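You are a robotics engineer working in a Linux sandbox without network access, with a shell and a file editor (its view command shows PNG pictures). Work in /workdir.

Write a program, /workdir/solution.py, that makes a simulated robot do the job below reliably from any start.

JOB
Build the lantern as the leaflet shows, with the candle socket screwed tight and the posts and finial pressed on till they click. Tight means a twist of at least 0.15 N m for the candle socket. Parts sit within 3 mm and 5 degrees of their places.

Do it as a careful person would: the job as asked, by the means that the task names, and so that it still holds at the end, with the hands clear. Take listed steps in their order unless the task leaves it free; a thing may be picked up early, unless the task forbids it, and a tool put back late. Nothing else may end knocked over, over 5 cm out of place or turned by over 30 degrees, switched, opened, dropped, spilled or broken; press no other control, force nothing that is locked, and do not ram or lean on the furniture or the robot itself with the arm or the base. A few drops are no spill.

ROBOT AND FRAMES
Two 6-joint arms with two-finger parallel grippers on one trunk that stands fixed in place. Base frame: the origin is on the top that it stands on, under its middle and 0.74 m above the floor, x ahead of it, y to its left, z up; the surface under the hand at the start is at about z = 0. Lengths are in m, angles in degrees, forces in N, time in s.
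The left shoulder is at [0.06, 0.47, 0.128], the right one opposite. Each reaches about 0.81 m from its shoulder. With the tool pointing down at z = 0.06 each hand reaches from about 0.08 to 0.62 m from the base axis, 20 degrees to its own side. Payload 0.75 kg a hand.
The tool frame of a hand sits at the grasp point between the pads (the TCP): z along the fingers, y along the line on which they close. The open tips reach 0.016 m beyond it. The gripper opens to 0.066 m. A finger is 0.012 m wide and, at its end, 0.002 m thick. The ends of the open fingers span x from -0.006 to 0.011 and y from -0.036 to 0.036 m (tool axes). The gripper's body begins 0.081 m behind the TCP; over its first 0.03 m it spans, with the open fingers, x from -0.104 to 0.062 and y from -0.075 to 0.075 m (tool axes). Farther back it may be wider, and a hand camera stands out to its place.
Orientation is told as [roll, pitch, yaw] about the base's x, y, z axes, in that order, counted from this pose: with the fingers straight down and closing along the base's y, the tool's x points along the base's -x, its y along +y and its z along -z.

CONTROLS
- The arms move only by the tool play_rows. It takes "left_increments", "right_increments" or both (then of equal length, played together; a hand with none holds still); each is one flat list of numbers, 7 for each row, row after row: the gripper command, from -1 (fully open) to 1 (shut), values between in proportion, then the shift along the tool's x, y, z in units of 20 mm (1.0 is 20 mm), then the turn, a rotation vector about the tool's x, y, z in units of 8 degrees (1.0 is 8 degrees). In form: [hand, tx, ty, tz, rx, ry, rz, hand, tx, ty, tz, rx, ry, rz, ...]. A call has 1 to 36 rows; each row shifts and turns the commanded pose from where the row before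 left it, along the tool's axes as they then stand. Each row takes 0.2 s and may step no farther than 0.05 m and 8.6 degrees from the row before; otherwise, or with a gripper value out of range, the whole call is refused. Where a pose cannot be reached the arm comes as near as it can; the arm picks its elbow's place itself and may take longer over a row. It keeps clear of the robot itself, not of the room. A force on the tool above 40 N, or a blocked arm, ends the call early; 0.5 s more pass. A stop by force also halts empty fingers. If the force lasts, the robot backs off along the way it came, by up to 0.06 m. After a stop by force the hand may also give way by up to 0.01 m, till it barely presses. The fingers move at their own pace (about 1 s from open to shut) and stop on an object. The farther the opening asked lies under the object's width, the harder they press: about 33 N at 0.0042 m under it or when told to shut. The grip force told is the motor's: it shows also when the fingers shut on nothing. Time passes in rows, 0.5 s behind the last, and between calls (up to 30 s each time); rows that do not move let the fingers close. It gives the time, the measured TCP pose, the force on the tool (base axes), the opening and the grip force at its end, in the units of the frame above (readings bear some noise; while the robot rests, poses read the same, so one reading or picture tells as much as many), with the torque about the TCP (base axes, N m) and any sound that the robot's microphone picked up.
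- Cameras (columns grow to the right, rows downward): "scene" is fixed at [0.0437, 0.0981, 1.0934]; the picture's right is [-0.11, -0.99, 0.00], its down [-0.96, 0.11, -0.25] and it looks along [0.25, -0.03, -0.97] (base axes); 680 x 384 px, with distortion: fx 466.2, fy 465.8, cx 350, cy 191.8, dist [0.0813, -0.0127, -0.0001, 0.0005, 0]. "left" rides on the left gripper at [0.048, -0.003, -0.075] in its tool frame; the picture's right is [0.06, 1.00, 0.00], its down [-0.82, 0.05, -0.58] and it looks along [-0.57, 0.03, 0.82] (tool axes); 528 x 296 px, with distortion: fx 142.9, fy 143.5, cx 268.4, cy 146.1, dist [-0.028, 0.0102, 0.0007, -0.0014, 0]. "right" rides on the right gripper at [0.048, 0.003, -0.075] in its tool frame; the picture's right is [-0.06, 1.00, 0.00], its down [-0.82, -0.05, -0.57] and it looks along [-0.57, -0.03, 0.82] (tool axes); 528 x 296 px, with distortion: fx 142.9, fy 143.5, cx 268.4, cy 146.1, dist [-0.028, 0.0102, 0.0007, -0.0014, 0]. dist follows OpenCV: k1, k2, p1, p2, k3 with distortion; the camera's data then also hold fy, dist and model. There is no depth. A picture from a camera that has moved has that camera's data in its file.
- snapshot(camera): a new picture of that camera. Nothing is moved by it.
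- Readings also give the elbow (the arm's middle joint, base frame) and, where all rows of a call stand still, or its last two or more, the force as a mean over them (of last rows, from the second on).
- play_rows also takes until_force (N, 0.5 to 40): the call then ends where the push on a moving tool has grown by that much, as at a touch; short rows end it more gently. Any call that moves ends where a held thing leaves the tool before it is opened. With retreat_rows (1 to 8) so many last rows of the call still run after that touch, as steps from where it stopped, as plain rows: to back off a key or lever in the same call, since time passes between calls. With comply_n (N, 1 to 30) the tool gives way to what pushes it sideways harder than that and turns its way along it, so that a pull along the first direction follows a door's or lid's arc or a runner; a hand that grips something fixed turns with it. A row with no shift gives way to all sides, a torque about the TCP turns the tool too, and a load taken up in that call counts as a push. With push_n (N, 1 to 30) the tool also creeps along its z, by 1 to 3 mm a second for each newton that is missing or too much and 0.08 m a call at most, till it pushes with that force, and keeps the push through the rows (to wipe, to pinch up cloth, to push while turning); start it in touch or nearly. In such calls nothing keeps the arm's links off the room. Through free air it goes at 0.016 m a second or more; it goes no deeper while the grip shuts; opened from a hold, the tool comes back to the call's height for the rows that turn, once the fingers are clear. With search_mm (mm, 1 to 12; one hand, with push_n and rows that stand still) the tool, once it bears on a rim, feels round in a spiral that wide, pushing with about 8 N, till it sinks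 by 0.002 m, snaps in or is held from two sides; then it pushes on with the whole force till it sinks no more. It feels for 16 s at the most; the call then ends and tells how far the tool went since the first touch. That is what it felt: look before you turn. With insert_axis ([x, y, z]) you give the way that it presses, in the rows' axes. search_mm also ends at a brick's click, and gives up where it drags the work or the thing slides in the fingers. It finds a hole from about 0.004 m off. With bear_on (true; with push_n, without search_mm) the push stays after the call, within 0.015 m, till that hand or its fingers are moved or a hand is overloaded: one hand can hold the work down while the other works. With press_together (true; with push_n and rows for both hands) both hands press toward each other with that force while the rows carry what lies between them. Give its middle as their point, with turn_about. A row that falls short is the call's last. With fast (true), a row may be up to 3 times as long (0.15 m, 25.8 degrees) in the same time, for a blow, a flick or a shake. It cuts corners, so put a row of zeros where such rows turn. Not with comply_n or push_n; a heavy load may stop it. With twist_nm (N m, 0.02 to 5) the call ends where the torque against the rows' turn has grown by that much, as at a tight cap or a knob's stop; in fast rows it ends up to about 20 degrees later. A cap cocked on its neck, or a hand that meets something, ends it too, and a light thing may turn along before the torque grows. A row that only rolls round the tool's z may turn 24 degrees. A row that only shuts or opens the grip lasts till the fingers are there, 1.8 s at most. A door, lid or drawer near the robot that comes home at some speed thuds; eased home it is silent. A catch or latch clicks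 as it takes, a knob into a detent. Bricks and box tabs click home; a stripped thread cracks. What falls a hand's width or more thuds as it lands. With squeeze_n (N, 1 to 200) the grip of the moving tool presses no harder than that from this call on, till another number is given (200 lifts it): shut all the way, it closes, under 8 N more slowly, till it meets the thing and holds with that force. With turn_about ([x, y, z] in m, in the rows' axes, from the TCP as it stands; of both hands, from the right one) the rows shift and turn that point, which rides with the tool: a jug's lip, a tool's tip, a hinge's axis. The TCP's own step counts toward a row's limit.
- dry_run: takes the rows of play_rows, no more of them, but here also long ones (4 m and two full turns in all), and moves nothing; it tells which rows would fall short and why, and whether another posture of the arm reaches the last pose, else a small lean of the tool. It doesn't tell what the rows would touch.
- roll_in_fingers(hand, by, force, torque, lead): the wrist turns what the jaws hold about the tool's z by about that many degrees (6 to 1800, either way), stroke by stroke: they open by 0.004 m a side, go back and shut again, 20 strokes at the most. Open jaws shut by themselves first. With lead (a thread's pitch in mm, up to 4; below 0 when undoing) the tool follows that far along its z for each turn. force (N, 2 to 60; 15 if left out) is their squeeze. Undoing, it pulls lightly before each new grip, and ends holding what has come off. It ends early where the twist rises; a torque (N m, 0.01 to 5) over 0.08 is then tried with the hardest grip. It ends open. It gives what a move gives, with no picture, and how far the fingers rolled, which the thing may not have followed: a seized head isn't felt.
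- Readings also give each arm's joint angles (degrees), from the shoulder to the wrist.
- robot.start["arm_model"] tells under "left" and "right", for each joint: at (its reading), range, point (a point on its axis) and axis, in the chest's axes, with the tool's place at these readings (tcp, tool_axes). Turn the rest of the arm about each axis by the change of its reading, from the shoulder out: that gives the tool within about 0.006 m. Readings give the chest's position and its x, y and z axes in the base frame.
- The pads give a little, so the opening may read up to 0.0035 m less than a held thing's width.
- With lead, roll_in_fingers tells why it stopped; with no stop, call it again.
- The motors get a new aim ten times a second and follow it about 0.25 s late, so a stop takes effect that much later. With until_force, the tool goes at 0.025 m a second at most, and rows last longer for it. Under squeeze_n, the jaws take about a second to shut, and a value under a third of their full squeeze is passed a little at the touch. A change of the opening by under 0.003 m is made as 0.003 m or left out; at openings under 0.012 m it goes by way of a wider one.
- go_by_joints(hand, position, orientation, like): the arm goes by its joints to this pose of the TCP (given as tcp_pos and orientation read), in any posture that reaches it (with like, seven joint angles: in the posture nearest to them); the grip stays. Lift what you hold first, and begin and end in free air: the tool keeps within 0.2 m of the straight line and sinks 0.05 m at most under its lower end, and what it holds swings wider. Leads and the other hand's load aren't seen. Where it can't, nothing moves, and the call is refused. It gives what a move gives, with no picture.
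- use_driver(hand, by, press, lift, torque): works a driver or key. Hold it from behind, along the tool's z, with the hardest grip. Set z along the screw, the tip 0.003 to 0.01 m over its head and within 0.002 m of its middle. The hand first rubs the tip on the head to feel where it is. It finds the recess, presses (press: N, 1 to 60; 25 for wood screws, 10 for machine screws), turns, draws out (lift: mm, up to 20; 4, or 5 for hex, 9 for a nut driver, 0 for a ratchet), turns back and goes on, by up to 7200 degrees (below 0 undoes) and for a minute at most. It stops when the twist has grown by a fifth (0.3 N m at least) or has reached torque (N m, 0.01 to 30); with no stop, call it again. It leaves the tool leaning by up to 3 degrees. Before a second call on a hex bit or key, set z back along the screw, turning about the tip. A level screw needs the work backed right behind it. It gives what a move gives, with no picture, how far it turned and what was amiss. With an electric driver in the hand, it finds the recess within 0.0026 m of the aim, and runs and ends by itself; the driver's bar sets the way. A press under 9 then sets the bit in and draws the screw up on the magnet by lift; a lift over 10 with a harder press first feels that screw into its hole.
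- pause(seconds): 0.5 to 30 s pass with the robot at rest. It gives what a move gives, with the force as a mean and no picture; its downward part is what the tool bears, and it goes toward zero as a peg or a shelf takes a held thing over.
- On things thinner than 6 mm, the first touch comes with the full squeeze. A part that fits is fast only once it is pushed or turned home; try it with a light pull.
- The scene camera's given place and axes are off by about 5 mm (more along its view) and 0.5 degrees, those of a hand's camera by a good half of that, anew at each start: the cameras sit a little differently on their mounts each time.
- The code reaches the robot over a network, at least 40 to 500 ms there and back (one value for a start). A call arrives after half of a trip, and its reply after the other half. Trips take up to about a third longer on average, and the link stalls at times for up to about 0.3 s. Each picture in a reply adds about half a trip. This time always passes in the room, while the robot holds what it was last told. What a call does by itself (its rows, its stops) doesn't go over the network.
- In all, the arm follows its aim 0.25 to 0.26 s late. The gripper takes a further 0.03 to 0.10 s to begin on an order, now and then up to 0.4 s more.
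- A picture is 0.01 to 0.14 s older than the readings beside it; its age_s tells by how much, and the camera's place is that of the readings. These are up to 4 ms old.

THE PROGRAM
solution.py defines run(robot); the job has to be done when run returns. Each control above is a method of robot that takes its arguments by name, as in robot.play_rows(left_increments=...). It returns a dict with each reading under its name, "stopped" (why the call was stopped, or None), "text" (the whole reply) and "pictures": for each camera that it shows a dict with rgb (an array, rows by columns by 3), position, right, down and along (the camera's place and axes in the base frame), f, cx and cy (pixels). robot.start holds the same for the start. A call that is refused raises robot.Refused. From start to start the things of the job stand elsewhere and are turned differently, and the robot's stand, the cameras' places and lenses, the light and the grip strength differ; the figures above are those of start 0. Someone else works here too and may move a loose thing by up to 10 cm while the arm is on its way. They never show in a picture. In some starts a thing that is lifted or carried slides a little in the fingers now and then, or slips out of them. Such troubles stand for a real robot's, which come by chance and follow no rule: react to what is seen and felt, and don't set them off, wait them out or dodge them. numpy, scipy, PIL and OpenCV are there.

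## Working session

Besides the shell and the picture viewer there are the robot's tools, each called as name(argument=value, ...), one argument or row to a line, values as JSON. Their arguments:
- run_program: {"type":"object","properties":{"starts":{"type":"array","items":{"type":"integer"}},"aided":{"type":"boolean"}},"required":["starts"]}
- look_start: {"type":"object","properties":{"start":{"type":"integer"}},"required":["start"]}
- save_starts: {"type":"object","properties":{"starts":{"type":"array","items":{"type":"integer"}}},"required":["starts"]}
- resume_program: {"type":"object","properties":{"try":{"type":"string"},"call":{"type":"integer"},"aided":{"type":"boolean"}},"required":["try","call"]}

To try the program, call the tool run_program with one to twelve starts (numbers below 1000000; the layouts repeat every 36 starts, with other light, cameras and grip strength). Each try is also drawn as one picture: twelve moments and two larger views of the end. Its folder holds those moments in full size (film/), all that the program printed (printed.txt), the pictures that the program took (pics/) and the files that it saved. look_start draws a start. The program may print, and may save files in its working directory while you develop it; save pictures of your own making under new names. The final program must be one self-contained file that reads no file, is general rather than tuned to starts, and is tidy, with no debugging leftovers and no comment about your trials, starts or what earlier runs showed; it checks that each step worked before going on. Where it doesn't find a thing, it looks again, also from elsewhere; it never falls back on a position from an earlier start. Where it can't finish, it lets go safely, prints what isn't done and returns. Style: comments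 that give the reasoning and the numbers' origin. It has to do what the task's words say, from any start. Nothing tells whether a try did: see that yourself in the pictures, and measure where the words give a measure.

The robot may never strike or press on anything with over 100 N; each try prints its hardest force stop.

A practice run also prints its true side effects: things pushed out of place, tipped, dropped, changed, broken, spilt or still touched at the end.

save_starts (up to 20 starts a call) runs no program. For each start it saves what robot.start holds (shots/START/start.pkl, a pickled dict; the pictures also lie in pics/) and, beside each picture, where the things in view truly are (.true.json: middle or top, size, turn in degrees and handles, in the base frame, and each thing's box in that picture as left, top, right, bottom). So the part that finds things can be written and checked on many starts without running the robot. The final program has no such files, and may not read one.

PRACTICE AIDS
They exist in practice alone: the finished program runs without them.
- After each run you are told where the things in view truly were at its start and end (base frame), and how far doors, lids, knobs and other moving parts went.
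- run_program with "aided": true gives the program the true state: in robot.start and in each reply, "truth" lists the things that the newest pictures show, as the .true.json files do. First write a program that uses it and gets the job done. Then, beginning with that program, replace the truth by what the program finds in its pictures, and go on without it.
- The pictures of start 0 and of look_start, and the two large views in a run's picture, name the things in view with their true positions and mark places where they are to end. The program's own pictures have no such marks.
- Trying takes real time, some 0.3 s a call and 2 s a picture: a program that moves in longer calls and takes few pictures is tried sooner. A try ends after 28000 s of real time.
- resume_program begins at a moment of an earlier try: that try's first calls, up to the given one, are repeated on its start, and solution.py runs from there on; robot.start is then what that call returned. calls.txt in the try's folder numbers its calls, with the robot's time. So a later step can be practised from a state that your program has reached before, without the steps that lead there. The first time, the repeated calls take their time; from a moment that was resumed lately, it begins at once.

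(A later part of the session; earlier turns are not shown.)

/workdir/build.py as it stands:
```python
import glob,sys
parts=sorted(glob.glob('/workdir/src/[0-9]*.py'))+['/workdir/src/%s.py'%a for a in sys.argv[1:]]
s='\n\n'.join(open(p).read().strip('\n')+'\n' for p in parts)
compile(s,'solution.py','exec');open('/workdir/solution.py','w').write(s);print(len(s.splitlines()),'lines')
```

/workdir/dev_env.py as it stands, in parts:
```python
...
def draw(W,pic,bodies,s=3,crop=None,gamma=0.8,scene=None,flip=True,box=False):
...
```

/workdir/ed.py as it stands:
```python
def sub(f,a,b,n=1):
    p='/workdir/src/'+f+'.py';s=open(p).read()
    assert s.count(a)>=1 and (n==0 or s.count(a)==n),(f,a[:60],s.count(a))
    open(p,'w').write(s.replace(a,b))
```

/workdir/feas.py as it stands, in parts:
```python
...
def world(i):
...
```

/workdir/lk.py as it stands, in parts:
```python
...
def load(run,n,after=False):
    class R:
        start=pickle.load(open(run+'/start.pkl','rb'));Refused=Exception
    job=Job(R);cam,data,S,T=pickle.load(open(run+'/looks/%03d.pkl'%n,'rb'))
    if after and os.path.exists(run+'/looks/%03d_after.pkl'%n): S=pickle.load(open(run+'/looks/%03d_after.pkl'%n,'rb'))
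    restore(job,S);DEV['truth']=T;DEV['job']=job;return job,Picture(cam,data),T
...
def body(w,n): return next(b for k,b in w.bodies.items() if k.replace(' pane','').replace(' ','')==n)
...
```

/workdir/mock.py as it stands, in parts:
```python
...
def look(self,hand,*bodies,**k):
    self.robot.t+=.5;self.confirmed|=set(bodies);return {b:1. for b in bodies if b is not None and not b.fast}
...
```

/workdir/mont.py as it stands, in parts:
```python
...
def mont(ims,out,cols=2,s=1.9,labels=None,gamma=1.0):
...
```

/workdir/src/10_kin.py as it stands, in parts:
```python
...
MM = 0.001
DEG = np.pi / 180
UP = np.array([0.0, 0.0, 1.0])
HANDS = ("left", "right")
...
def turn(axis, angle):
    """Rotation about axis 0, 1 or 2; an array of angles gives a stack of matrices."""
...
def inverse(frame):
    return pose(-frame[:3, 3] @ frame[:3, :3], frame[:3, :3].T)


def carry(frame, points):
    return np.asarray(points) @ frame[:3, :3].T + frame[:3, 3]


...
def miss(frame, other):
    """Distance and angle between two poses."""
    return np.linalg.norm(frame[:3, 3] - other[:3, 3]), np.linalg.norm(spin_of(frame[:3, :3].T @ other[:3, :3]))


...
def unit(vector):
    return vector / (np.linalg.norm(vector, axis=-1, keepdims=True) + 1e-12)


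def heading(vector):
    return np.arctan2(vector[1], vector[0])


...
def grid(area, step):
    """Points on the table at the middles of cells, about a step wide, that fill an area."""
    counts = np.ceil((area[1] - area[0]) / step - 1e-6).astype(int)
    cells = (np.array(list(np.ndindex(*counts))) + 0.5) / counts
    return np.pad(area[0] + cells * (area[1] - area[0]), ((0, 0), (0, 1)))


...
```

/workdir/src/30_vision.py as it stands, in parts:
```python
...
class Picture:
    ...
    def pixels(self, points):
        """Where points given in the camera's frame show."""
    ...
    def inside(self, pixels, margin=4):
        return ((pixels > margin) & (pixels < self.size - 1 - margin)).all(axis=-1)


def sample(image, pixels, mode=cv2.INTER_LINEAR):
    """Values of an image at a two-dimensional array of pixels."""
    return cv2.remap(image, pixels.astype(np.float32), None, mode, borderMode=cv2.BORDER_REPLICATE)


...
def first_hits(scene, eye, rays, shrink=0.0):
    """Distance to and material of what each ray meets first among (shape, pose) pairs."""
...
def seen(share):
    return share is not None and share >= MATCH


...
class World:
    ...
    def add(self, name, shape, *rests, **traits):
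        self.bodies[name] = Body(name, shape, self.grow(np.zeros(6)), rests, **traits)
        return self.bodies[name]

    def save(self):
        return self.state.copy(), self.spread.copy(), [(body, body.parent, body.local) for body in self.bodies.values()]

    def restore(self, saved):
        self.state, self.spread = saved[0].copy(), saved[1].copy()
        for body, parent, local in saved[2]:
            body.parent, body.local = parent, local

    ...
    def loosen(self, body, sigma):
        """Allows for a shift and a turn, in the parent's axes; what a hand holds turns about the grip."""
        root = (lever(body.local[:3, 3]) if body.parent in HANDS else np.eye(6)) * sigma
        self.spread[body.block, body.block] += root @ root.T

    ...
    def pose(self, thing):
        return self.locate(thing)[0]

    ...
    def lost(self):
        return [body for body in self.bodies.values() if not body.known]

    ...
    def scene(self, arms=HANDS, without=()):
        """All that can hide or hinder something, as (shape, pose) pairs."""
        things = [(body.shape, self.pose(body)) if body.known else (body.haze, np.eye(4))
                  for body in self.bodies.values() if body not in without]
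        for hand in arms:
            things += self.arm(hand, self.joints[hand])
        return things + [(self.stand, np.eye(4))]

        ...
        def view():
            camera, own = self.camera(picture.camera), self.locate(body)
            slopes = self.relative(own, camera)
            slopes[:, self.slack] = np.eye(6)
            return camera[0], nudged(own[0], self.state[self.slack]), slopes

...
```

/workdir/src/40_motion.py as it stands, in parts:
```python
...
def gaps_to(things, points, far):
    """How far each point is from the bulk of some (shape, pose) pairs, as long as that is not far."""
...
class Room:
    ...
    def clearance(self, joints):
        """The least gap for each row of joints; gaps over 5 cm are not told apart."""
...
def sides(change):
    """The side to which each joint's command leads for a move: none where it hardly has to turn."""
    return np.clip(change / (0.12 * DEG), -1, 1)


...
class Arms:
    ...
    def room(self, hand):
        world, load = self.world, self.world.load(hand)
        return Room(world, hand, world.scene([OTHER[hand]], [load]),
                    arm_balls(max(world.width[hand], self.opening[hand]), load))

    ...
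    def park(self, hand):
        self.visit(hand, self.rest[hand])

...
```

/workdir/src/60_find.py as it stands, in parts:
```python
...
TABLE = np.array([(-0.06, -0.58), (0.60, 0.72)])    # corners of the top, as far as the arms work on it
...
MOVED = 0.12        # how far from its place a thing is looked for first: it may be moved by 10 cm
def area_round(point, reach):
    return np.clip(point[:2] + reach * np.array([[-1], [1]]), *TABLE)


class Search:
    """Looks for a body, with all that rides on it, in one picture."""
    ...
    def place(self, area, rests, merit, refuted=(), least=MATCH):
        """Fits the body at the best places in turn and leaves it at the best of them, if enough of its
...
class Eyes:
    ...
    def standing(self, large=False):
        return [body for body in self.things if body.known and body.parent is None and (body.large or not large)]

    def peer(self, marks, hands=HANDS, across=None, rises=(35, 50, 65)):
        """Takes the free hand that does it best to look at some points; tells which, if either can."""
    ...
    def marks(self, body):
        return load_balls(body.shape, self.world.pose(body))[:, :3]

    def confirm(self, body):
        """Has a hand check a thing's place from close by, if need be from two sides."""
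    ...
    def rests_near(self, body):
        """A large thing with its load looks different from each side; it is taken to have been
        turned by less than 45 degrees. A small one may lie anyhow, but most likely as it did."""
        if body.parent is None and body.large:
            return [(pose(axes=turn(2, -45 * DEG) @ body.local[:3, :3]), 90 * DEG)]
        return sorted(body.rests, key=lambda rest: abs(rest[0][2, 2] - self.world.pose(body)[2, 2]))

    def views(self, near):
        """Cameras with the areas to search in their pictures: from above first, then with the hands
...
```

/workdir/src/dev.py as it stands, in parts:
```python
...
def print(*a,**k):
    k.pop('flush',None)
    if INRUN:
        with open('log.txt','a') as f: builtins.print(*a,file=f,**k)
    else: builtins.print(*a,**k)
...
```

```bash
cd /workdir && python3 - <<'EOF'
from ed import sub
sub('60_find','''        before = best = world.save()
        for odds''','''        before = best = world.save()
        merit /= 2 if body.large else 1     # more of a large thing is hidden, and little resembles it
        for odds''')
sub('60_find','merit / 2 if body.large else merit)','merit)')
sub('60_find','.place(region, rests, 0.1, refuted)','.place(region, rests, 0.15, refuted)')
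sub('60_find','0.03, least=0.3)','0.06, least=0.3)',2)
sub('60_find','self.rests_near(body), 0.1, least=0.65)','self.rests_near(body), 0.2, least=0.65)')
sub('60_find','''        turned by less than 45 degrees. A small one may lie anyhow, but most likely as it did."""
        if body.parent is None and body.large:
            return [(pose(axes=turn(2, -45 * DEG) @ body.local[:3, :3]), 90 * DEG)]
        return sorted(body.rests, key=lambda rest: abs(rest[0][2, 2] - self.world.pose(body)[2, 2]))
''','''        turned by less than 45 degrees. A small one rests as it did, unless it may have fallen over."""
        rests = body.rests
        if body.known and body.parent is None and body.large:
            return [(pose(axes=turn(2, -45 * DEG) @ body.local[:3, :3]), 90 * DEG)]
        if body.known:
            rests = sorted(rests, key=lambda rest: abs(rest[0][2, 2] - self.world.pose(body)[2, 2]))
        return rests if body in self.upset or body.parent else rests[:1]
''')
sub('60_find','''        self.fingers = world.add''','''        self.upset = set()          # what may have fallen over
        self.fingers = world.add''')
sub('60_find','''        near, rests, area = np.append(TABLE.mean(axis=0), 0), body.rests, TABLE
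        if body.known:
            world.loosen(body, 3 * body.give)
            near, rests = world.pose(body)[:3, 3], self.rests_near(body)
''','''        near, rests, area = np.append(TABLE.mean(axis=0), 0), self.rests_near(body), TABLE
        if body.known:
            world.loosen(body, 3 * body.give)
            near = world.pose(body)[:3, 3]
''')
sub('60_find','''                    if self.confirm(body):
                        return
                    refuted''','''                    if self.confirm(body, camera):
                        return
                    refuted''')
sub('60_find','''            body.parent, body.local = last
            raise''','''            body.parent, body.local = last
            self.upset.add(body)
            raise''')
sub('60_find','''    def confirm(self, body):
        """Has a hand check a thing's place from close by, if need be from two sides."""
        self.confirmed.discard(body)
        across = None
        for _ in range(2):
            hand = self.peer(self.marks(body), across=across)
            if hand:
                self.look(hand, *self.standing(large=True), body.root, body, *self.standing(), anew=body)
                across = heading(self.world.pose(hand)[:3, 1]) + np.pi / 2
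''','''    def confirm(self, body, camera=None):
        """Has a hand check a thing's place from close by, each time across the last hand's view."""
        self.confirmed.discard(body)
        for _ in range(2):
            across = heading(self.world.pose(camera)[:3, 1]) + np.pi / 2 if camera in HANDS else None
            camera = self.peer(self.marks(body), across=across)
            if camera:
                self.look(camera, *self.standing(large=True), body.root, body, *self.standing(), anew=body)
''')
sub('60_find','''        over the table, beginning near a point."""''' if False else '''        all over the table, beginning near a point."""
        for area in (area_round(near, MOVED), TABLE, TABLE):
            for hand in HANDS:
                self.arms.park(hand)
            yield "scene", area
        for spot in sorted(grid(TABLE, 0.19), key=lambda spot: np.linalg.norm(spot[:2] - near[:2])):
''','''        all over the table, beginning near a point and with what is hidden from above."""
        def remote(spot):
            cell = grid(area_round(spot, 0.1), 0.025)
            cell = cell[gaps_to(things, cell + 0.01 * UP, 0.02) > 0.015] + 0.02 * UP
            return np.linalg.norm(spot[:2] - near[:2]) - 0.015 * len(cell) * hidden(things, eye, cell)

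        for area in (area_round(near, MOVED), TABLE):
            for hand in HANDS:
                self.arms.park(hand)
            yield "scene", area
        things, eye = self.world.scene(without=self.world.lost()), self.world.camera("scene")[0][:3, 3]
        for spot in sorted(grid(TABLE, 0.19), key=remote):
''')
sub('60_find','''            if seen(shares[body]) and miss(world.pose(body), world.camera(hand)[0])[0] < 0.36:
                self.confirmed.add(body)
''','''            eye = world.camera(hand)[0]
            if (seen(shares[body]) and body not in self.confirmed and miss(world.pose(body), eye)[0] < 0.36
                    and hidden(world.scene(without=[body]), eye[:3, 3], self.marks(body)) < 0.6):
                self.confirmed.add(body)
''')
sub('30_vision','''class Edges:''','''def hidden(scene, eye, points, margin=0.01):
    """The share of some points that lie more than a margin behind something."""
    depth = first_hits(scene, eye, unit(points - eye))[0]
    return np.sum(depth < np.linalg.norm(points - eye, axis=1) - margin) / max(len(points), 1)


class Edges:''')
sub('50_plan','''        reach = np.linalg.norm(marks - eye, axis=1)
        hidden = np.mean(first_hits(screens, eye, unit(marks - eye))[0] < reach - 0.03)
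        total = cost[index] + 4 * hidden + max(1 - room.clearance(joints[index])[0] / 0.03, 0) * 4
''','''        total = cost[index] + 4 * (hidden(screens, eye, marks, 0.03) + max(1 - room.clearance(joints[index])[0] / 0.03, 0))
''')
sub('70_job','''                lost, self.held = part, None
''','''                lost, self.held = part, None
                self.eyes.upset.add(part)
''')
EOF
export OMP_NUM_THREADS=1 OPENBLAS_NUM_THREADS=1; python3 build.py dev; python3 mock.py 23 1 3 > f1.txt 2>&1 & python3 - <<'EOF'
from lk import *
for s in (2,14):
    run='runs/019_start%d'%s
    job,pic,T=load(run,2,False);w=job.world;b=job.candle;b.local=None
    S=Search(w,pic,b);print(s,S.place(TABLE,b.rests[:1],.05),S.merit,b.local[:3,3] if b.known else None)
    if not b.known or s==14:
        b.local=None;job.arms.park=lambda h:None;job.eyes.peer=lambda m,**k:print((m.mean(0)/MM).round(),end=' ');list(job.eyes.views(np.append(TABLE.mean(0),0)))
        cv2.imwrite('v/a.png',draw(w,pic,[x for x in w.bodies.values() if x.known],s=2)[...,::-1])
EOF
wait; cat f1.txt
```

```text
2325 lines
2 True 0.7765329061607461 [ 0.5  0.1 -0. ]
14 True 0.44983875784340505 [ 0.2 -0.3 -0. ]
[  22. -301.    0.] [352.  70.   0.] [188.  70.   0.] [22. 70.  0.] [ 22. 627.   0.] [352. 256.   0.] [188. 256.   0.] [ 352. -116.    0.] [ 188. -116.    0.] [  22. -116.    0.] [517.  70.   0.] [352. 441.   0.] [ 188. -487.    0.] [ 22. 256.   0.] [ 188. -301.    0.] [517. 256.   0.] [ 517. -116.    0.] [188. 441.   0.] [ 352. -301.    0.] [ 517. -301.    0.] [517. 441.   0.] [ 22. 441.   0.] [ 352. -487.    0.] [188. 627.   0.] [352. 627.   0.] [  22. -487.    0.] [ 517. -487.    0.] [517. 627.   0.] 23 dis:l-12(2)-12 soc:l-31(9)63 swl225 can:l0(0)0 pos:l30(1)30 pos:l10(0)10 pos:l0(0)0 pos:l0(0)0 gre:r40(1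)40 blu:l40(3)40 red:l50(4)50 yel:r40(2)40 fra:r25(1)25 roo:r40(2)40 fin:l-34(1)48 | 805s 200 calls cpu 25
1 dis:l-12(2)-12 soc:l-27(2)63 swl225 can:l0(0)0 pos:l20(0)20 pos:l10(0)10 pos:l0(0)0 pos:l0(0)0 gre:l40(1)40 blu:l40(1)40 red:l30(2)30 yel:l40(2)40 fra:r35(2)35 roo:r50(3)50 fin:l-15(18)-84 | 818s 201 calls cpu 27
3 dis:l0(1)0 soc:l-36(2)54 swl225 can:l0(0)0 pos:l0(0)0 pos:l0(0)0 pos:l0(0)0 pos:l0(0)0 gre:l20(0)20 blu:l20(0)20 red:l20(0)20 yel:l30(1)30 fra:r45(4)45 roo:l50(3)50 fin:l10(3)-72 | 775s 194 calls cpu 17
```

View /workdir/v/a.png

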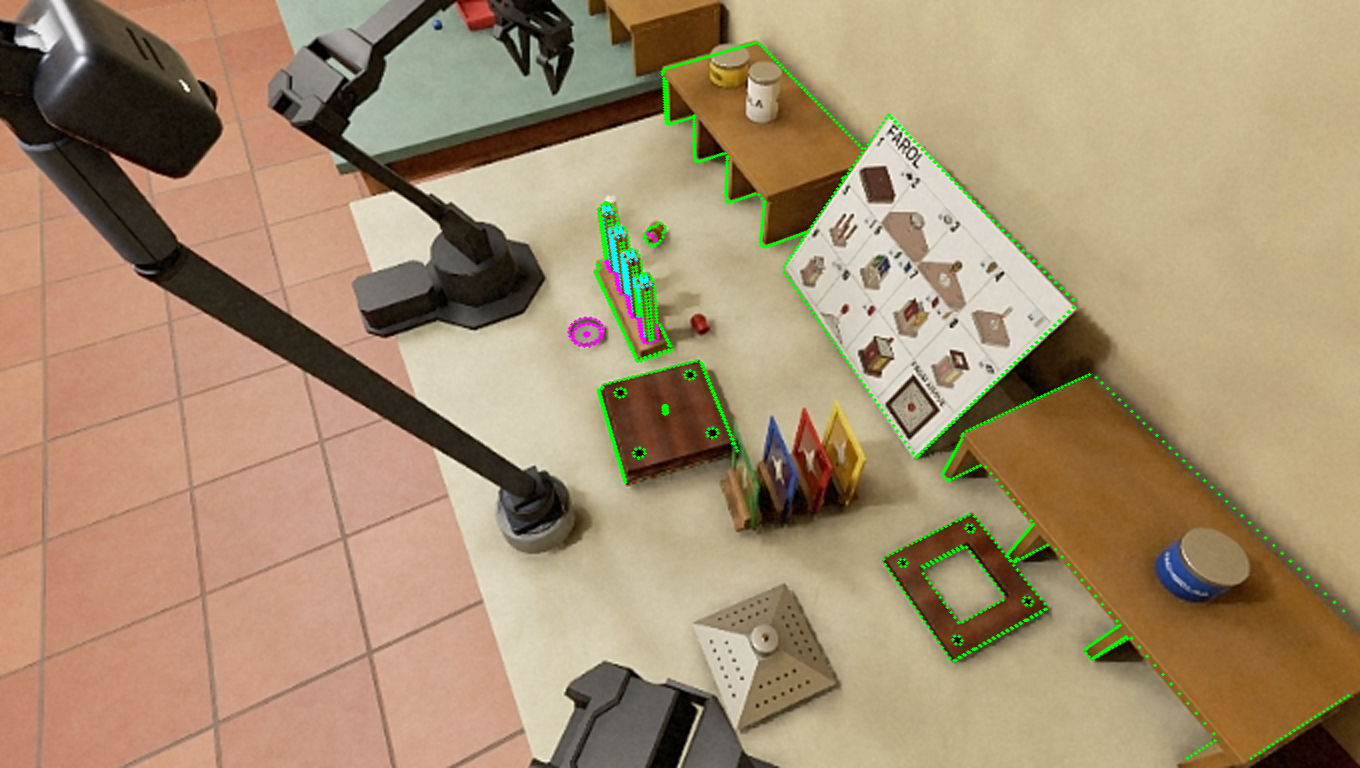

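run_program(
  starts=[2,9,14,23],
  aided=true,
)

```text
start 2: the program ran to its end; ended at 1100 s after 418 calls; force stops 0; side effects: none; picture: runs/021_start2/film.png
truly, at the start (base frame, m): lantern base middle [0.183, 0.166, 0.026], turned 35.0 degrees; drip dish middle [0.213, 0.371, 0.006], turned -79.0 degrees; lantern candle middle [0.451, 0.087, 0.031], turned -13.0 degrees; blue pane middle [0.177, -0.124, 0.072], turned -70.0 degrees; yellow pane middle [0.261, -0.093, 0.072], turned -70.0 degrees; red pane middle [0.219, -0.109, 0.072], turned -70.0 degrees; green pane middle [0.132, -0.141, 0.072], turned -70.0 degrees; top frame middle [0.45, -0.3, 0.007], turned -111.0 degrees; tin roof middle [0.195, -0.322, 0.04], turned 138.0 degrees; candle socket middle [0.378, -0.003, 0.015], turned -16.0 degrees; grooved post middle [0.364, 0.352, 0.088], turned -95.0 degrees; grooved post middle [0.359, 0.296, 0.088], turned -95.0 degrees; grooved post middle [0.354, 0.24, 0.088], turned -95.0 degrees; grooved post middle [0.35, 0.184, 0.088], turned -95.0 degrees; roof finial middle [0.454, 0.336, 0.013], turned 156.0 degrees; post holder middle [0.357, 0.268, 0.012], turned -95.0 degrees
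truly, at the end (base frame, m): lantern base middle [0.183, 0.168, 0.026], turned 31.0 degrees; red pane middle [0.137, 0.139, 0.1], turned -59.0 degrees; top frame middle [0.183, 0.169, 0.173], turned 31.0 degrees; tin roof middle [0.184, 0.169, 0.209], turned -59.0 degrees; grooved post middle [0.107, 0.187, 0.1], turned -149.0 degrees; grooved post middle [0.165, 0.093, 0.1], turned -148.0 degrees; roof finial middle [0.184, 0.169, 0.254], turned 171.0 degrees; glue tin middle [0.64, 0.53, 0.159], turned -90.0 degrees; beeswax tin middle [0.64, 0.66, 0.139], turned -90.0 degrees; tack tin middle [0.64, -0.45, 0.146], turned -90.0 degrees

start 9: the program ran to its end; ended at 912 s after 425 calls; force stops 0; side effects: none; picture: runs/021_start9/film.png
truly, at the start (base frame, m): lantern base middle [0.245, 0.059, 0.026], turned -98.0 degrees; drip dish middle [0.095, 0.099, 0.006], turned 51.0 degrees; lantern candle middle [0.445, 0.12, 0.031], turned -107.0 degrees; blue pane middle [0.259, -0.105, 0.072], turned -90.0 degrees; yellow pane middle [0.349, -0.105, 0.072], turned -90.0 degrees; red pane middle [0.304, -0.105, 0.072], turned -90.0 degrees; green pane middle [0.211, -0.105, 0.072], turned -90.0 degrees; top frame middle [0.407, -0.338, 0.007], turned 36.0 degrees; tin roof middle [0.087, -0.189, 0.04], turned 171.0 degrees; candle socket middle [0.186, 0.309, 0.015], turned -165.0 degrees; grooved post middle [0.405, 0.355, 0.088], turned -90.0 degrees; grooved post middle [0.405, 0.299, 0.088], turned -90.0 degrees; grooved post middle [0.405, 0.243, 0.088], turned -90.0 degrees; grooved post middle [0.405, 0.187, 0.088], turned -90.0 degrees; roof finial middle [0.229, 0.24, 0.013], turned 12.0 degrees; pane holder middle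 [0.28, -0.105, 0.017], turned -90.0 degrees
truly, at the end (base frame, m): lantern base middle [0.243, 0.061, 0.026], turned -98.0 degrees; yellow pane middle [0.237, 0.005, 0.1], turned -8.0 degrees; red pane middle [0.188, 0.068, 0.1], turned -98.0 degrees; top frame middle [0.244, 0.061, 0.173], turned -98.0 degrees; tin roof middle [0.244, 0.062, 0.209], turned 172.0 degrees; grooved post middle [0.29, -0.002, 0.1], turned 172.0 degrees; grooved post middle [0.181, 0.014, 0.1], turned 172.0 degrees; grooved post middle [0.197, 0.123, 0.1], turned 172.0 degrees; roof finial middle [0.244, 0.062, 0.254], turned 117.0 degrees; post holder middle [0.404, 0.272, 0.012], turned -90.0 degrees; glue tin middle [0.64, 0.53, 0.159], turned -90.0 degrees; tack tin middle [0.64, -0.45, 0.146], turned -90.0 degrees; beeswax tin middle [0.64, 0.66, 0.139], turned -90.0 degrees

start 14: the program ran to its end; ended at 348 s after 112 calls; force stops 0; side effects: none; picture: runs/021_start14/film.png
truly, at the start (base frame, m): lantern base middle [0.224, 0.061, 0.026], turned 81.0 degrees; drip dish middle [0.18, 0.28, 0.006], turned -154.0 degrees; lantern candle middle [0.323, 0.506, 0.031], turned -72.0 degrees; blue pane middle [0.312, -0.113, 0.072], turned -100.0 degrees; yellow pane middle [0.4, -0.129, 0.072], turned -100.0 degrees; red pane middle [0.356, -0.121, 0.072], turned -100.0 degrees; green pane middle [0.265, -0.104, 0.072], turned -100.0 degrees; top frame middle [0.465, -0.332, 0.007], turned -180.0 degrees; tin roof middle [0.188, -0.296, 0.04], turned 87.0 degrees; candle socket middle [0.373, 0.433, 0.015], turned -139.0 degrees; grooved post middle [0.273, 0.382, 0.088], turned -93.0 degrees; grooved post middle [0.27, 0.326,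 0.088], turned -93.0 degrees; grooved post middle [0.267, 0.27, 0.088], turned -93.0 degrees; grooved post middle [0.265, 0.214, 0.088], turned -93.0 degrees; roof finial middle [0.353, 0.209, 0.013], turned -89.0 degrees; pane holder middle [0.332, -0.117, 0.017], turned -100.0 degrees
truly, at the end (base frame, m): lantern base middle [0.223, 0.062, 0.026], turned 81.0 degrees; drip dish middle [0.223, 0.062, 0.042], turned -84.0 degrees; lantern candle middle [0.323, 0.506, 0.031], turned -72.0 degrees; blue pane middle [0.312, -0.113, 0.072], turned -100.0 degrees; yellow pane middle [0.4, -0.129, 0.072], turned -100.0 degrees; red pane middle [0.356, -0.121, 0.072], turned -100.0 degrees; green pane middle [0.265, -0.104, 0.072], turned -100.0 degrees; top frame middle [0.465, -0.332, 0.007], turned -180.0 degrees; tin roof middle [0.188, -0.296, 0.04], turned 87.0 degrees; candle socket middle [0.223, 0.062, 0.057], turned 1.0 degrees; grooved post middle [0.273, 0.382, 0.088], turned -93.0 degrees; grooved post middle [0.27, 0.326, 0.088], turned -93.0 degrees; grooved post middle [0.267, 0.27, 0.088], turned -93.0 degrees; grooved post middle [0.265, 0.214, 0.088], turned -93.0 degrees; roof finial middle [0.353, 0.209, 0.013], turned -89.0 degrees; post holder middle [0.269, 0.298, 0.012], turned -93.0 degrees
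GAVE UP the candle

start 23: the program ran to its end; ended at 992 s after 451 calls; force stops 0; side effects: none; picture: runs/021_start23/film.png
truly, at the start (base frame, m): lantern base middle [0.259, 0.052, 0.026], turned 84.0 degrees; drip dish middle [0.458, 0.058, 0.006], turned 69.0 degrees; lantern candle middle [0.502, 0.249, 0.031], turned -47.0 degrees; blue pane middle [0.35, -0.116, 0.072], turned -86.0 degrees; yellow pane middle [0.439, -0.11, 0.072], turned -86.0 degrees; red pane middle [0.394, -0.113, 0.072], turned -86.0 degrees; green pane middle [0.302, -0.119, 0.072], turned -86.0 degrees; top frame middle [0.39, -0.287, 0.007], turned 91.0 degrees; tin roof middle [0.045, -0.2, 0.04], turned 19.0 degrees; candle socket middle [0.216, 0.457, 0.015], turned -86.0 degrees; grooved post middle [0.346, 0.387, 0.088], turned -108.0 degrees; grooved post middle [0.329, 0.334, 0.088], turned -108.0 degrees; grooved post middle [0.312, 0.281, 0.088], turned -108.0 degrees; grooved post middle [0.294, 0.228, 0.088], turned -108.0 degrees; roof finial middle [0.182, 0.263, 0.013], turned -11.0 degrees; pane holder middle [0.371, -0.114, 0.017], turned -86.0 degrees
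truly, at the end (base frame, m): lantern base middle [0.255, 0.052, 0.026], turned 86.0 degrees; red pane middle [0.252, -0.002, 0.1], turned 176.0 degrees; top frame middle [0.256, 0.053, 0.173], turned 176.0 degrees; tin roof middle [0.257, 0.052, 0.209], turned -94.0 degrees; grooved post middle [0.306, -0.007, 0.1], turned 176.0 degrees; grooved post middle [0.196, 0.001, 0.1], turned 176.0 degrees; roof finial middle [0.257, 0.052, 0.254], turned 91.0 degrees; tack tin middle [0.64, -0.45, 0.146], turned -90.0 degrees
```

```bash
cd /workdir; cat > nt.sh <<'EOF'
#!/bin/bash
# nt.sh RUN : compact notes
for d in runs/$1_*; do echo "--- $d"; grep -v "k1   search" $d/notes.txt | sed -E 's/^t([0-9]+) #([0-9]+) k([0-9]+) +/\1 #\2 k\3 /; s/ cpu [0-9]+//; s/== ([0-9]+) .*/=\1/' | awk '/ =[0-9]+$/{printf "%s(t%s) ",$4,$1; e=1; next} {if(e)print ""; e=0; print substr($0,1,170)} END{print ""}'; done
EOF
chmod +x nt.sh; ./nt.sh 021
```

```text
--- runs/021_start14
38 #4 k2 search candle scene k2 True m0.19 err 557 1s
142 #28 k13 search candle left k13 False m0.20 err -1 0s
=0(t142) =1(t173) 
181 #49 k23 search socket left k23 True m0.34 err 5 2s
=2(t320) 
320 #102 k36 TROUBLE no grip takes the candle to its place 
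320 #104 k38 TROUBLE no grip takes the candle to its place regrip
320 #106 k40 TROUBLE no grip takes the candle to its place 
320 #108 k42 TROUBLE no grip takes the candle to its place regrip
320 #110 k44 GAVE UP the candle

--- runs/021_start2
=0(t172) =1(t206) 
218 #55 k25 search socket left k25 True m0.24 err 5 2s
=2(t362) 
362 #105 k38 TRUE MOVE base [1. 3. 0.] -4.0
=3(t407) =4(t470) =5(t526) 
563 #200 k77 short 5.6
=6(t575) =7(t617) 
641 #239 k93 search holder scene k93 False m0.10 err -1 1s
=8(t748) =9(t865) =10(t939) =11(t1017) 
1029 #391 k163 search finial left k163 True m0.52 err 5 2s
=12(t1085) 
--- runs/021_start23
=0(t134) =1(t171) 
171 #49 k22 TROUBLE there is no room for the left arm 
171 #51 k24 TROUBLE there is no room for the left arm regrip
196 #55 k27 search socket left k27 True m0.27 err 1 2s
=2(t326) 
326 #104 k40 TRUE MOVE base [-2.  3.  0.] -1.0
=3(t365) =4(t411) =5(t478) 
478 #194 k72 search roof scene k72 False m0.10 err -1 1s
497 #202 k75 search roof scene k75 False m0.10 err -1 1s
=6(t540) =7(t592) 
615 #264 k95 search roof scene k95 False m0.10 err -1 1s
=8(t708) 
762 #336 k128 search roof scene k128 False m0.10 err -1 1s
780 #343 k131 search roof scene k131 False m0.10 err -1 1s
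=9(t816) 
831 #368 k143 search roof scene k143 False m0.10 err -1 1s
=10(t878) 
878 #393 k154 search roof scene k154 False m0.10 err -1 1s
=11(t926) 
935 #423 k167 search finial left k167 True m0.38 err 2 1s
=12(t982) 
--- runs/021_start9
=0(t98) =1(t128) 
135 #50 k22 search socket left k22 True m0.32 err 8 2s
=2(t261) =3(t294) =4(t336) =5(t385) =6(t434) =7(t478) =8(t581) =9(t696) =10(t756) 
809 #375 k154 short 13.2
=11(t836) 
847 #395 k164 search finial left k164 True m0.35 err 7 1s
=12(t902) 
```

```bash
cd /workdir && cp -r src src_021; awk '/== 9/,/== 12/' runs/021_start9/log.txt | grep -v "^     err\|  #.* r[0-9]*  F" | cut -c1-150 | sed 's/force on tool changed by as much as was asked/F/'; grep -B1 -A1 snap runs/021_start*/log.txt | grep -c snap; awk '/SET finial/,/== 12/' runs/021_start23/log.txt | tail -12 | cut -c1-150
```

```text
== 9 the red and yellow panes cpu 171
TAKE frame right lean -35 cost 2.1
  look136 r frame:0.87(0.3 0.0d)E[6.8 3.9 -0.3]
  #328 t709 r r8 {'until_force': 10} F[2 0 3] w45.6  
   short -0.2
  look137 r frame:0.78(0.1 0.0d)E[6.8 4.0 -0.3]
  #330 t711 r r3 {'squeeze_n': 200} F[3 1 4] w31.2  
SET frame on base lean -35
  look139 l base:0.67(0.1 0.2d)E[6.0 2.4 -0.3] frame:0.94(4.6 0.9d)E[-0.7 0.7 0.9]
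  look140 r base:0.22(0.1 0.0d)E[5.9 2.4 -0.3] frame:0.72(1.2 0.3d)E[-0.2 1.3 0.4]
  look141 l base:0.70(0.0 0.0d)E[5.9 2.4 -0.3] frame:0.89(0.2 0.2d)E[-0.3 0.2 0.7]
  look142 r base:0.25(0.0 0.0d)E[5.9 2.4 -0.3] frame:0.72(0.3 0.2d)E[-0.0 0.9 0.9]
  #345 t752 r r8 {'until_force': 10} F[1 2 5] w31.2  
   short 2.9
  look143 l base:0.83(0.5 0.6d)E[6.2 2.8 -0.3] frame:0.78(0.1 0.1d)E[-1.0 0.1 0.1]
  look144 r base:0.13(0.0 0.0d)E[6.2 2.8 -0.3] frame:0.80(0.2 0.2d)E[-0.6 0.6 0.1]
   astray 0.9 [0.5 -0.4 0.6]mm [-0.2 -0.1 -0.6]d
  look145 l base:0.79(0.1 0.0d)E[6.1 2.8 -0.3] frame:0.76(0.8 0.8d)E[-0.9 0.2 -0.1]
  look146 r base:0.77(0.2 0.2d)E[6.2 2.9 -0.2] frame:0.83(0.4 0.3d)E[-1.2 0.5 0.0]
   astray 0.7 [-0.1 -0.5 0.5]mm [0.1 -0.1 179.1]d
   astray 0.7 [-0.1 -0.5 0.5]mm [0.0 0.1 -0.9]d
   astray 0.8 [-0.1 -0.5 0.5]mm [-0.0 0.2 -90.9]d
== 10 the top frame cpu 183
TAKE roof right lean 40 cost 1.8
  look148 r base:0.62(0.2 0.6d)E[6.1 3.0 -0.2] roof:0.84(0.3 0.2d)E[0.8 0.2 -0.5]
  #356 t773 r r8 {'until_force': 10} F[-1  1  4] w46.3  
   short 0.4
  look149 r roof:0.84(0.1 0.0d)E[0.7 0.1 -0.5]
  #358 t775 r r3 {'squeeze_n': 200} F[-1  2  4] w30.7  
SET roof on frame lean 40
  look151 l base:0.90(0.2 0.0d)E[6.1 2.8 -0.2] frame:0.82(0.4 0.5d)E[-0.8 0.7 -0.1] roof:0.84(0.7 0.5d)E[-1.4 0.9 -0.1]
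  look152 r roof:0.81(0.7 0.5d)E[-0.7 0.2 -0.2]
  look153 l base:0.91(0.2 0.0d)E[6.1 2.9 -0.2] frame:0.82(0.2 0.2d)E[-0.6 0.8 0.1] roof:0.75(0.4 0.2d)E[-1.6 1.4 0.7]
  look154 r roof:0.69(0.4 0.2d)E[-0.2 0.4 -0.6]
  #375 t809 r r8 {'until_force': 10} F[3 9 6] w30.5  
   short 13.2
  look155 l base:0.86(0.5 0.0d)E[5.8 2.5 -0.2] frame:0.67(0.2 0.3d)E[-0.6 0.7 0.1] roof:0.85(0.5 2.8d)E[-0.9 0.6 0.7]
  look156 r roof:0.77(0.3 0.5d)E[-0.3 -0.1 0.3]
  look157 l base:0.87(0.5 0.1d)E[6.1 2.6 -0.2] frame:0.62(0.1 0.1d)E[-0.6 0.7 0.2] roof:0.82(0.2 0.3d)E[-0.7 1.1 -0.0]
  look158 r roof:0.76(0.1 0.1d)E[-0.2 0.4 -0.1]
  #386 t832 r r8 {'until_force': 10} F[2 5 8] w30.5  
   short 4.0
  look159 l base:0.92(0.3 0.0d)E[5.9 2.8 -0.2] frame:0.66(0.2 0.3d)E[-0.6 -0.1 0.1] roof:0.78(0.9 0.7d)E[-0.3 0.4 -0.2]
  look160 r frame:0.96(0.6 0.2d)E[-0.4 -0.2 -0.4] roof:0.77(0.3 0.4d)E[-0.1 -0.0 -0.5]
   astray 2.6 [1.2 0.2 2.2]mm [-0.1 0.2 -0.3]d
  look161 l base:0.91(0.1 0.1d)E[6.1 2.7 -0.2] frame:0.67(0.4 0.0d)E[-0.5 -0.1 -0.0] roof:0.83(2.3 0.5d)E[-0.6 0.5 -0.2]
  look162 r frame:0.89(0.1 0.1d)E[-0.5 -0.1 -0.1] roof:0.76(0.4 0.1d)E[-0.3 0.5 -0.2]
   astray 2.6 [1.1 0.7 2.1]mm [0.2 0.2 89.7]d
== 11 the roof cpu 196
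TAKE finial left lean -34 cost 1.5
  search finial left k164 True m0.35 err 7 1s
  look164 l base:0.79(0.5 0.1d)E[6.4 2.1 -0.2] finial:0.85(1.4 0.8d)E[-0.8 1.7 -0.0]
  #398 t856 l r8 {'until_force': 10} F[-1 -1  4] w41.8  
   short -0.1
  look165 l finial:0.82(0.5 0.8d)E[-0.7 1.7 -0.3]
  #400 t857 l r3 {'squeeze_n': 200} F[ 0 -1  2] w25.7  
SET finial on roof lean 48
  look167 r base:0.81(0.1 0.2d)E[6.3 2.0 -0.1] roof:0.96(0.1 0.2d)E[-0.4 0.5 -0.4] finial:0.91(1.6 0.7d)E[-0.6 0.2 -0.5]
  look168 l roof:0.83(0.1 0.1d)E[-0.2 0.5 -0.3] finial:0.87(0.9 0.7d)E[-0.5 -0.2 -0.1]
  look169 r base:0.80(0.1 0.1d)E[6.2 2.1 -0.1] roof:0.93(0.1 0.2d)E[-0.3 0.7 -0.3] finial:0.92(0.1 0.2d)E[-0.5 0.4 0.4]
  look170 l roof:0.85(0.1 0.1d)E[-0.3 0.6 -0.2] finial:0.85(0.1 0.5d)E[-0.1 -0.1 0.4]
  #414 t892 l r8 {'until_force': 10} F[2 0 6] w25.7  
   short 3.6
  look171 r base:0.78(0.4 0.5d)E[6.3 1.8 -0.1] roof:0.94(0.5 0.2d)E[-0.3 1.1 -0.4] finial:0.87(0.5 0.5d)E[-0.6 0.3 0.9]
  look172 l roof:0.68(0.3 0.2d)E[-0.2 1.1 -0.2] finial:0.87(0.5 0.6d)E[-0.0 0.0 0.8]
   astray 2.2 [0.2 -1.0 1.9]mm [-0.0 -0.3 -0.6]d
== 12 the finial cpu 207
15
     err [0.9 -1.1 3.1]mm [-0.3 -0.2 -0.2]d
   short 3.1
  look174 r base:0.77(0.3 0.0d)E[-2.8 -1.6 -0.2] roof:0.89(1.2 0.3d)E[0.1 -0.5 -0.3] finial:0.90(0.4 0.9d)E[-0.1 0.1 0.5]
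  look175 l roof:0.64(0.3 0.3d)E[0.3 -0.6 -0.0] finial:0.84(0.5 0.8d)E[-0.3 -0.5 0.9]
   astray 2.2 [0.4 -0.7 2.0]mm [0.1 0.0 -0.5]d
  #444 t976 l r6  F[-3  6 14] w25.6  
  #445 t977 l r6  F[-3  4 23] w25.6  {'heard': 'snap'}
  #446 t979 l r6  F[-3  6 -3] w25.6  
  #447 t980 l r3  F[-2  3 -2] w41.8  
  #448 t982 l r6  F[-1  3 -4] w41.8  
     err [0.9 -1.5 -2.3]mm [-0.1 -0.0 0.1]d
== 12 the finial cpu 222
```

View /workdir/runs/021_start9/film.png

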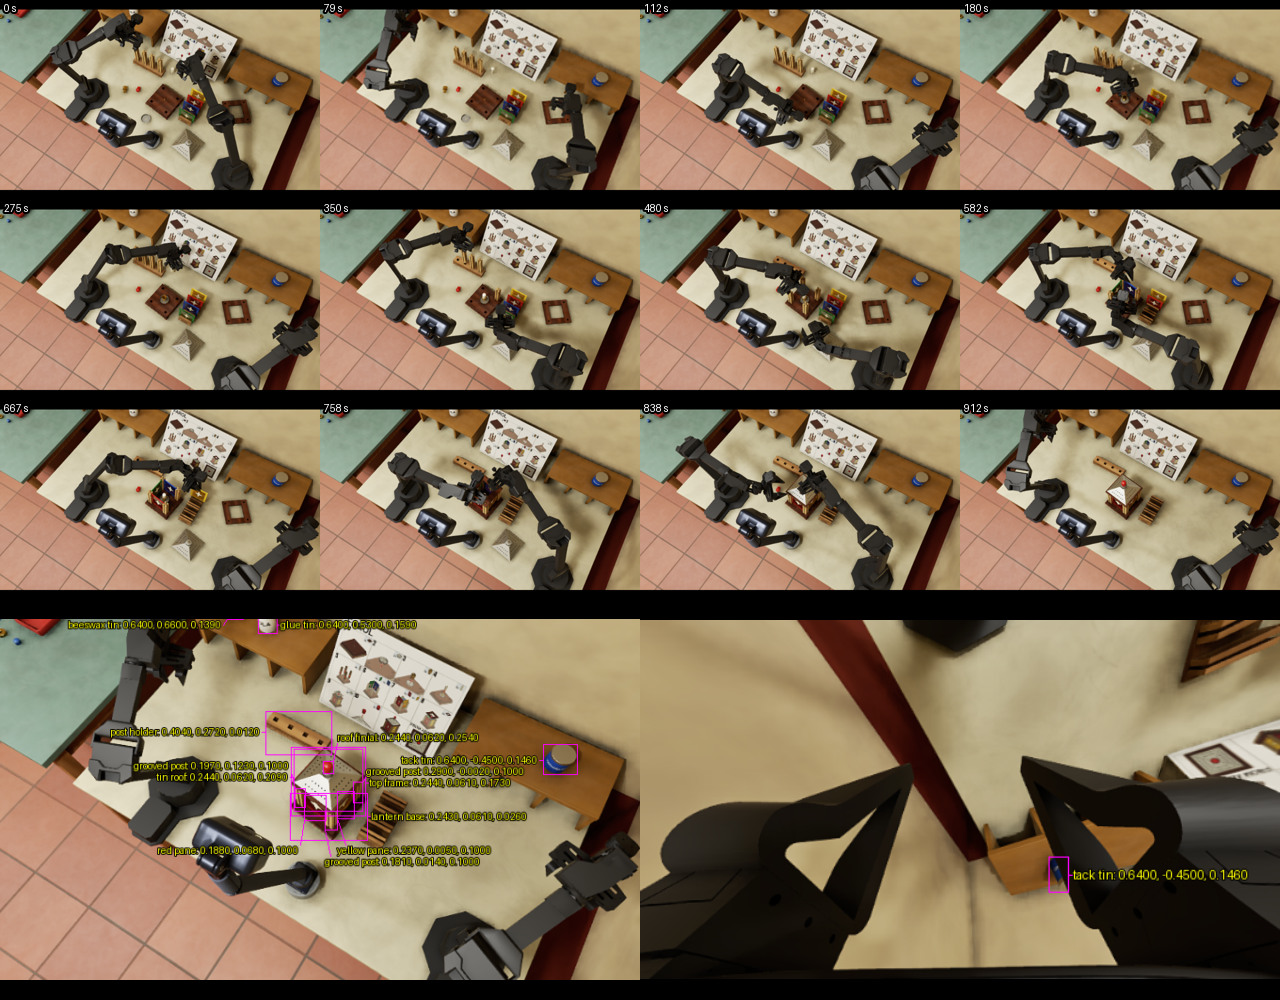

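```bash
cd /workdir && python3 - <<'EOF'
from lk import *
import glob as _g
# best rectified leaflet view among logged looks + close-ups of the finished lantern
best=[]
for run in _g.glob('runs/021_*'):
    for f in sorted(_g.glob(run+'/looks/???.pkl'))[1:40]:
        cam,data,S,T=pickle.load(open(f,'rb'))
        if cam=='scene' and int(f[-7:-4])==2: best.append((run,2))
job,pic,T=load('runs/021_start14',2,False);w=job.world
def rect(job,pic,s=2):
    w=job.world;u,v=np.meshgrid(np.linspace(.215,-.215,430*s),np.linspace(.31,0,310*s))
    P=carry(inverse(w.camera(pic.camera)[0])@w.pose(job.leaflet),np.stack([0*u,u,v],-1).reshape(-1,3))
    return sample(pic.rgb,pic.pixels(P).reshape(*u.shape,2),cv2.INTER_CUBIC).clip(0,255).astype(np.uint8)
a=rect(job,pic)
ims=[]
for n in (161,167,171):
    job,pic,T=load('runs/021_start9',n,True);w=job.world
    c=pic.pixels(carry(inverse(w.camera(pic.camera)[0])@w.pose(job.frame),[0,0,.0]));x,y=np.clip(c-(80,52),0,pic.size-(160,103)).astype(int)
    ims.append(cv2.resize((255*(pic.rgb[y:y+103,x:x+160]/255)**.75).astype(np.uint8),None,fx=3,fy=3,interpolation=cv2.INTER_CUBIC)[::-1,::-1])
b=np.vstack([ims[0],ims[1]]);b=np.pad(b,((0,620-len(b)),(0,0),(0,0)))
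cv2.imwrite('v/a.png',np.hstack([a,b])[...,::-1])
EOF
ls v | head -40; ls start0 start0/pics
```

```text
a.png
b.png
f0.png
f1.png
f10.png
f11.png
f12.png
f13.png
f14.png
f15.png
f16.png
f17.png
f18.png
f19.png
f2.png
f20.png
f21.png
f22.png
f23.png
f24.png
f25.png
f26.png
f27.png
f28.png
f29.png
f3.png
f30.png
f31.png
f32.png
f33.png
f34.png
f35.png
f4.png
f5.png
f6.png
f7.png
f8.png
f9.png
m0.png
m1.png
start0:
pics

start0/pics:
000_left.json
000_left.png
000_right.json
000_right.png
000_scene.json
000_scene.png
```

View /workdir/v/a.png

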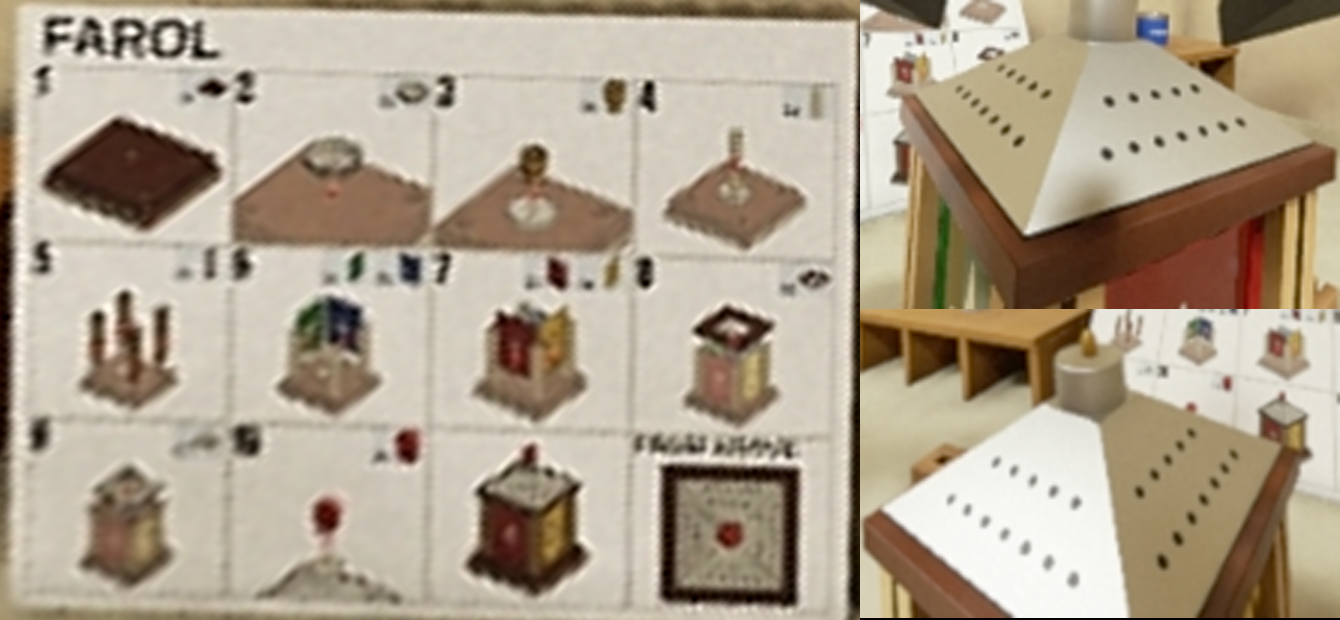

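```bash
cd /workdir && cat > sd.py <<'EOF'
from lk import *
import glob as _g
rows=[]
for run in ('runs/021_start9','runs/021_start2','runs/021_start23'):
    best={}
    job0,_,_=load(run,3)
    for f in sorted(_g.glob(run+'/looks/???.pkl'))[2:]:
        cam,data,S,T=pickle.load(open(f,'rb'))
        if cam=='scene': continue
        a=f[:-4]+'_after.pkl'
        if os.path.exists(a): S=pickle.load(open(a,'rb'))
        restore(job0,S);w=job0.world;C=w.camera(cam)[0];B=w.pose(job0.base);pic=None
        for k in range(4):
            F=B@pose(axes=turn(2,k*np.pi/2));e=carry(inverse(F),C[:3,3])-(.084,0,.009)
            if e[0]<.02: continue
            pic=pic or Picture(cam,data)
            P=carry(F,[(.0845,y,.009) for y in np.linspace(-.08,.08,12)])
            if not pic.inside(pic.pixels(carry(inverse(C),P))).all(): continue
            sc=(1-hidden(w.scene(without=[job0.base]),C[:3,3],P))**3*e[0]/np.linalg.norm(e)**2
            if sc>best.get(k,(0,))[0]:
                u,v=np.meshgrid(np.linspace(-.09,.09,360),np.linspace(.045,-.005,100))
                Q=carry(inverse(C)@F,np.stack([0*u+.084,u,v],-1).reshape(-1,3))
                best[k]=(sc,(255*(sample(pic.rgb,pic.pixels(Q).reshape(*u.shape,2),cv2.INTER_CUBIC).clip(0,255)/255)**.6).astype(np.uint8))
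    rows+=[best[k][1] if k in best else np.zeros((100,360,3),np.uint8) for k in range(4)]
mont(rows,'v/a.png',cols=4,s=1)
EOF
python3 sd.py
```

```text
(no output)
```

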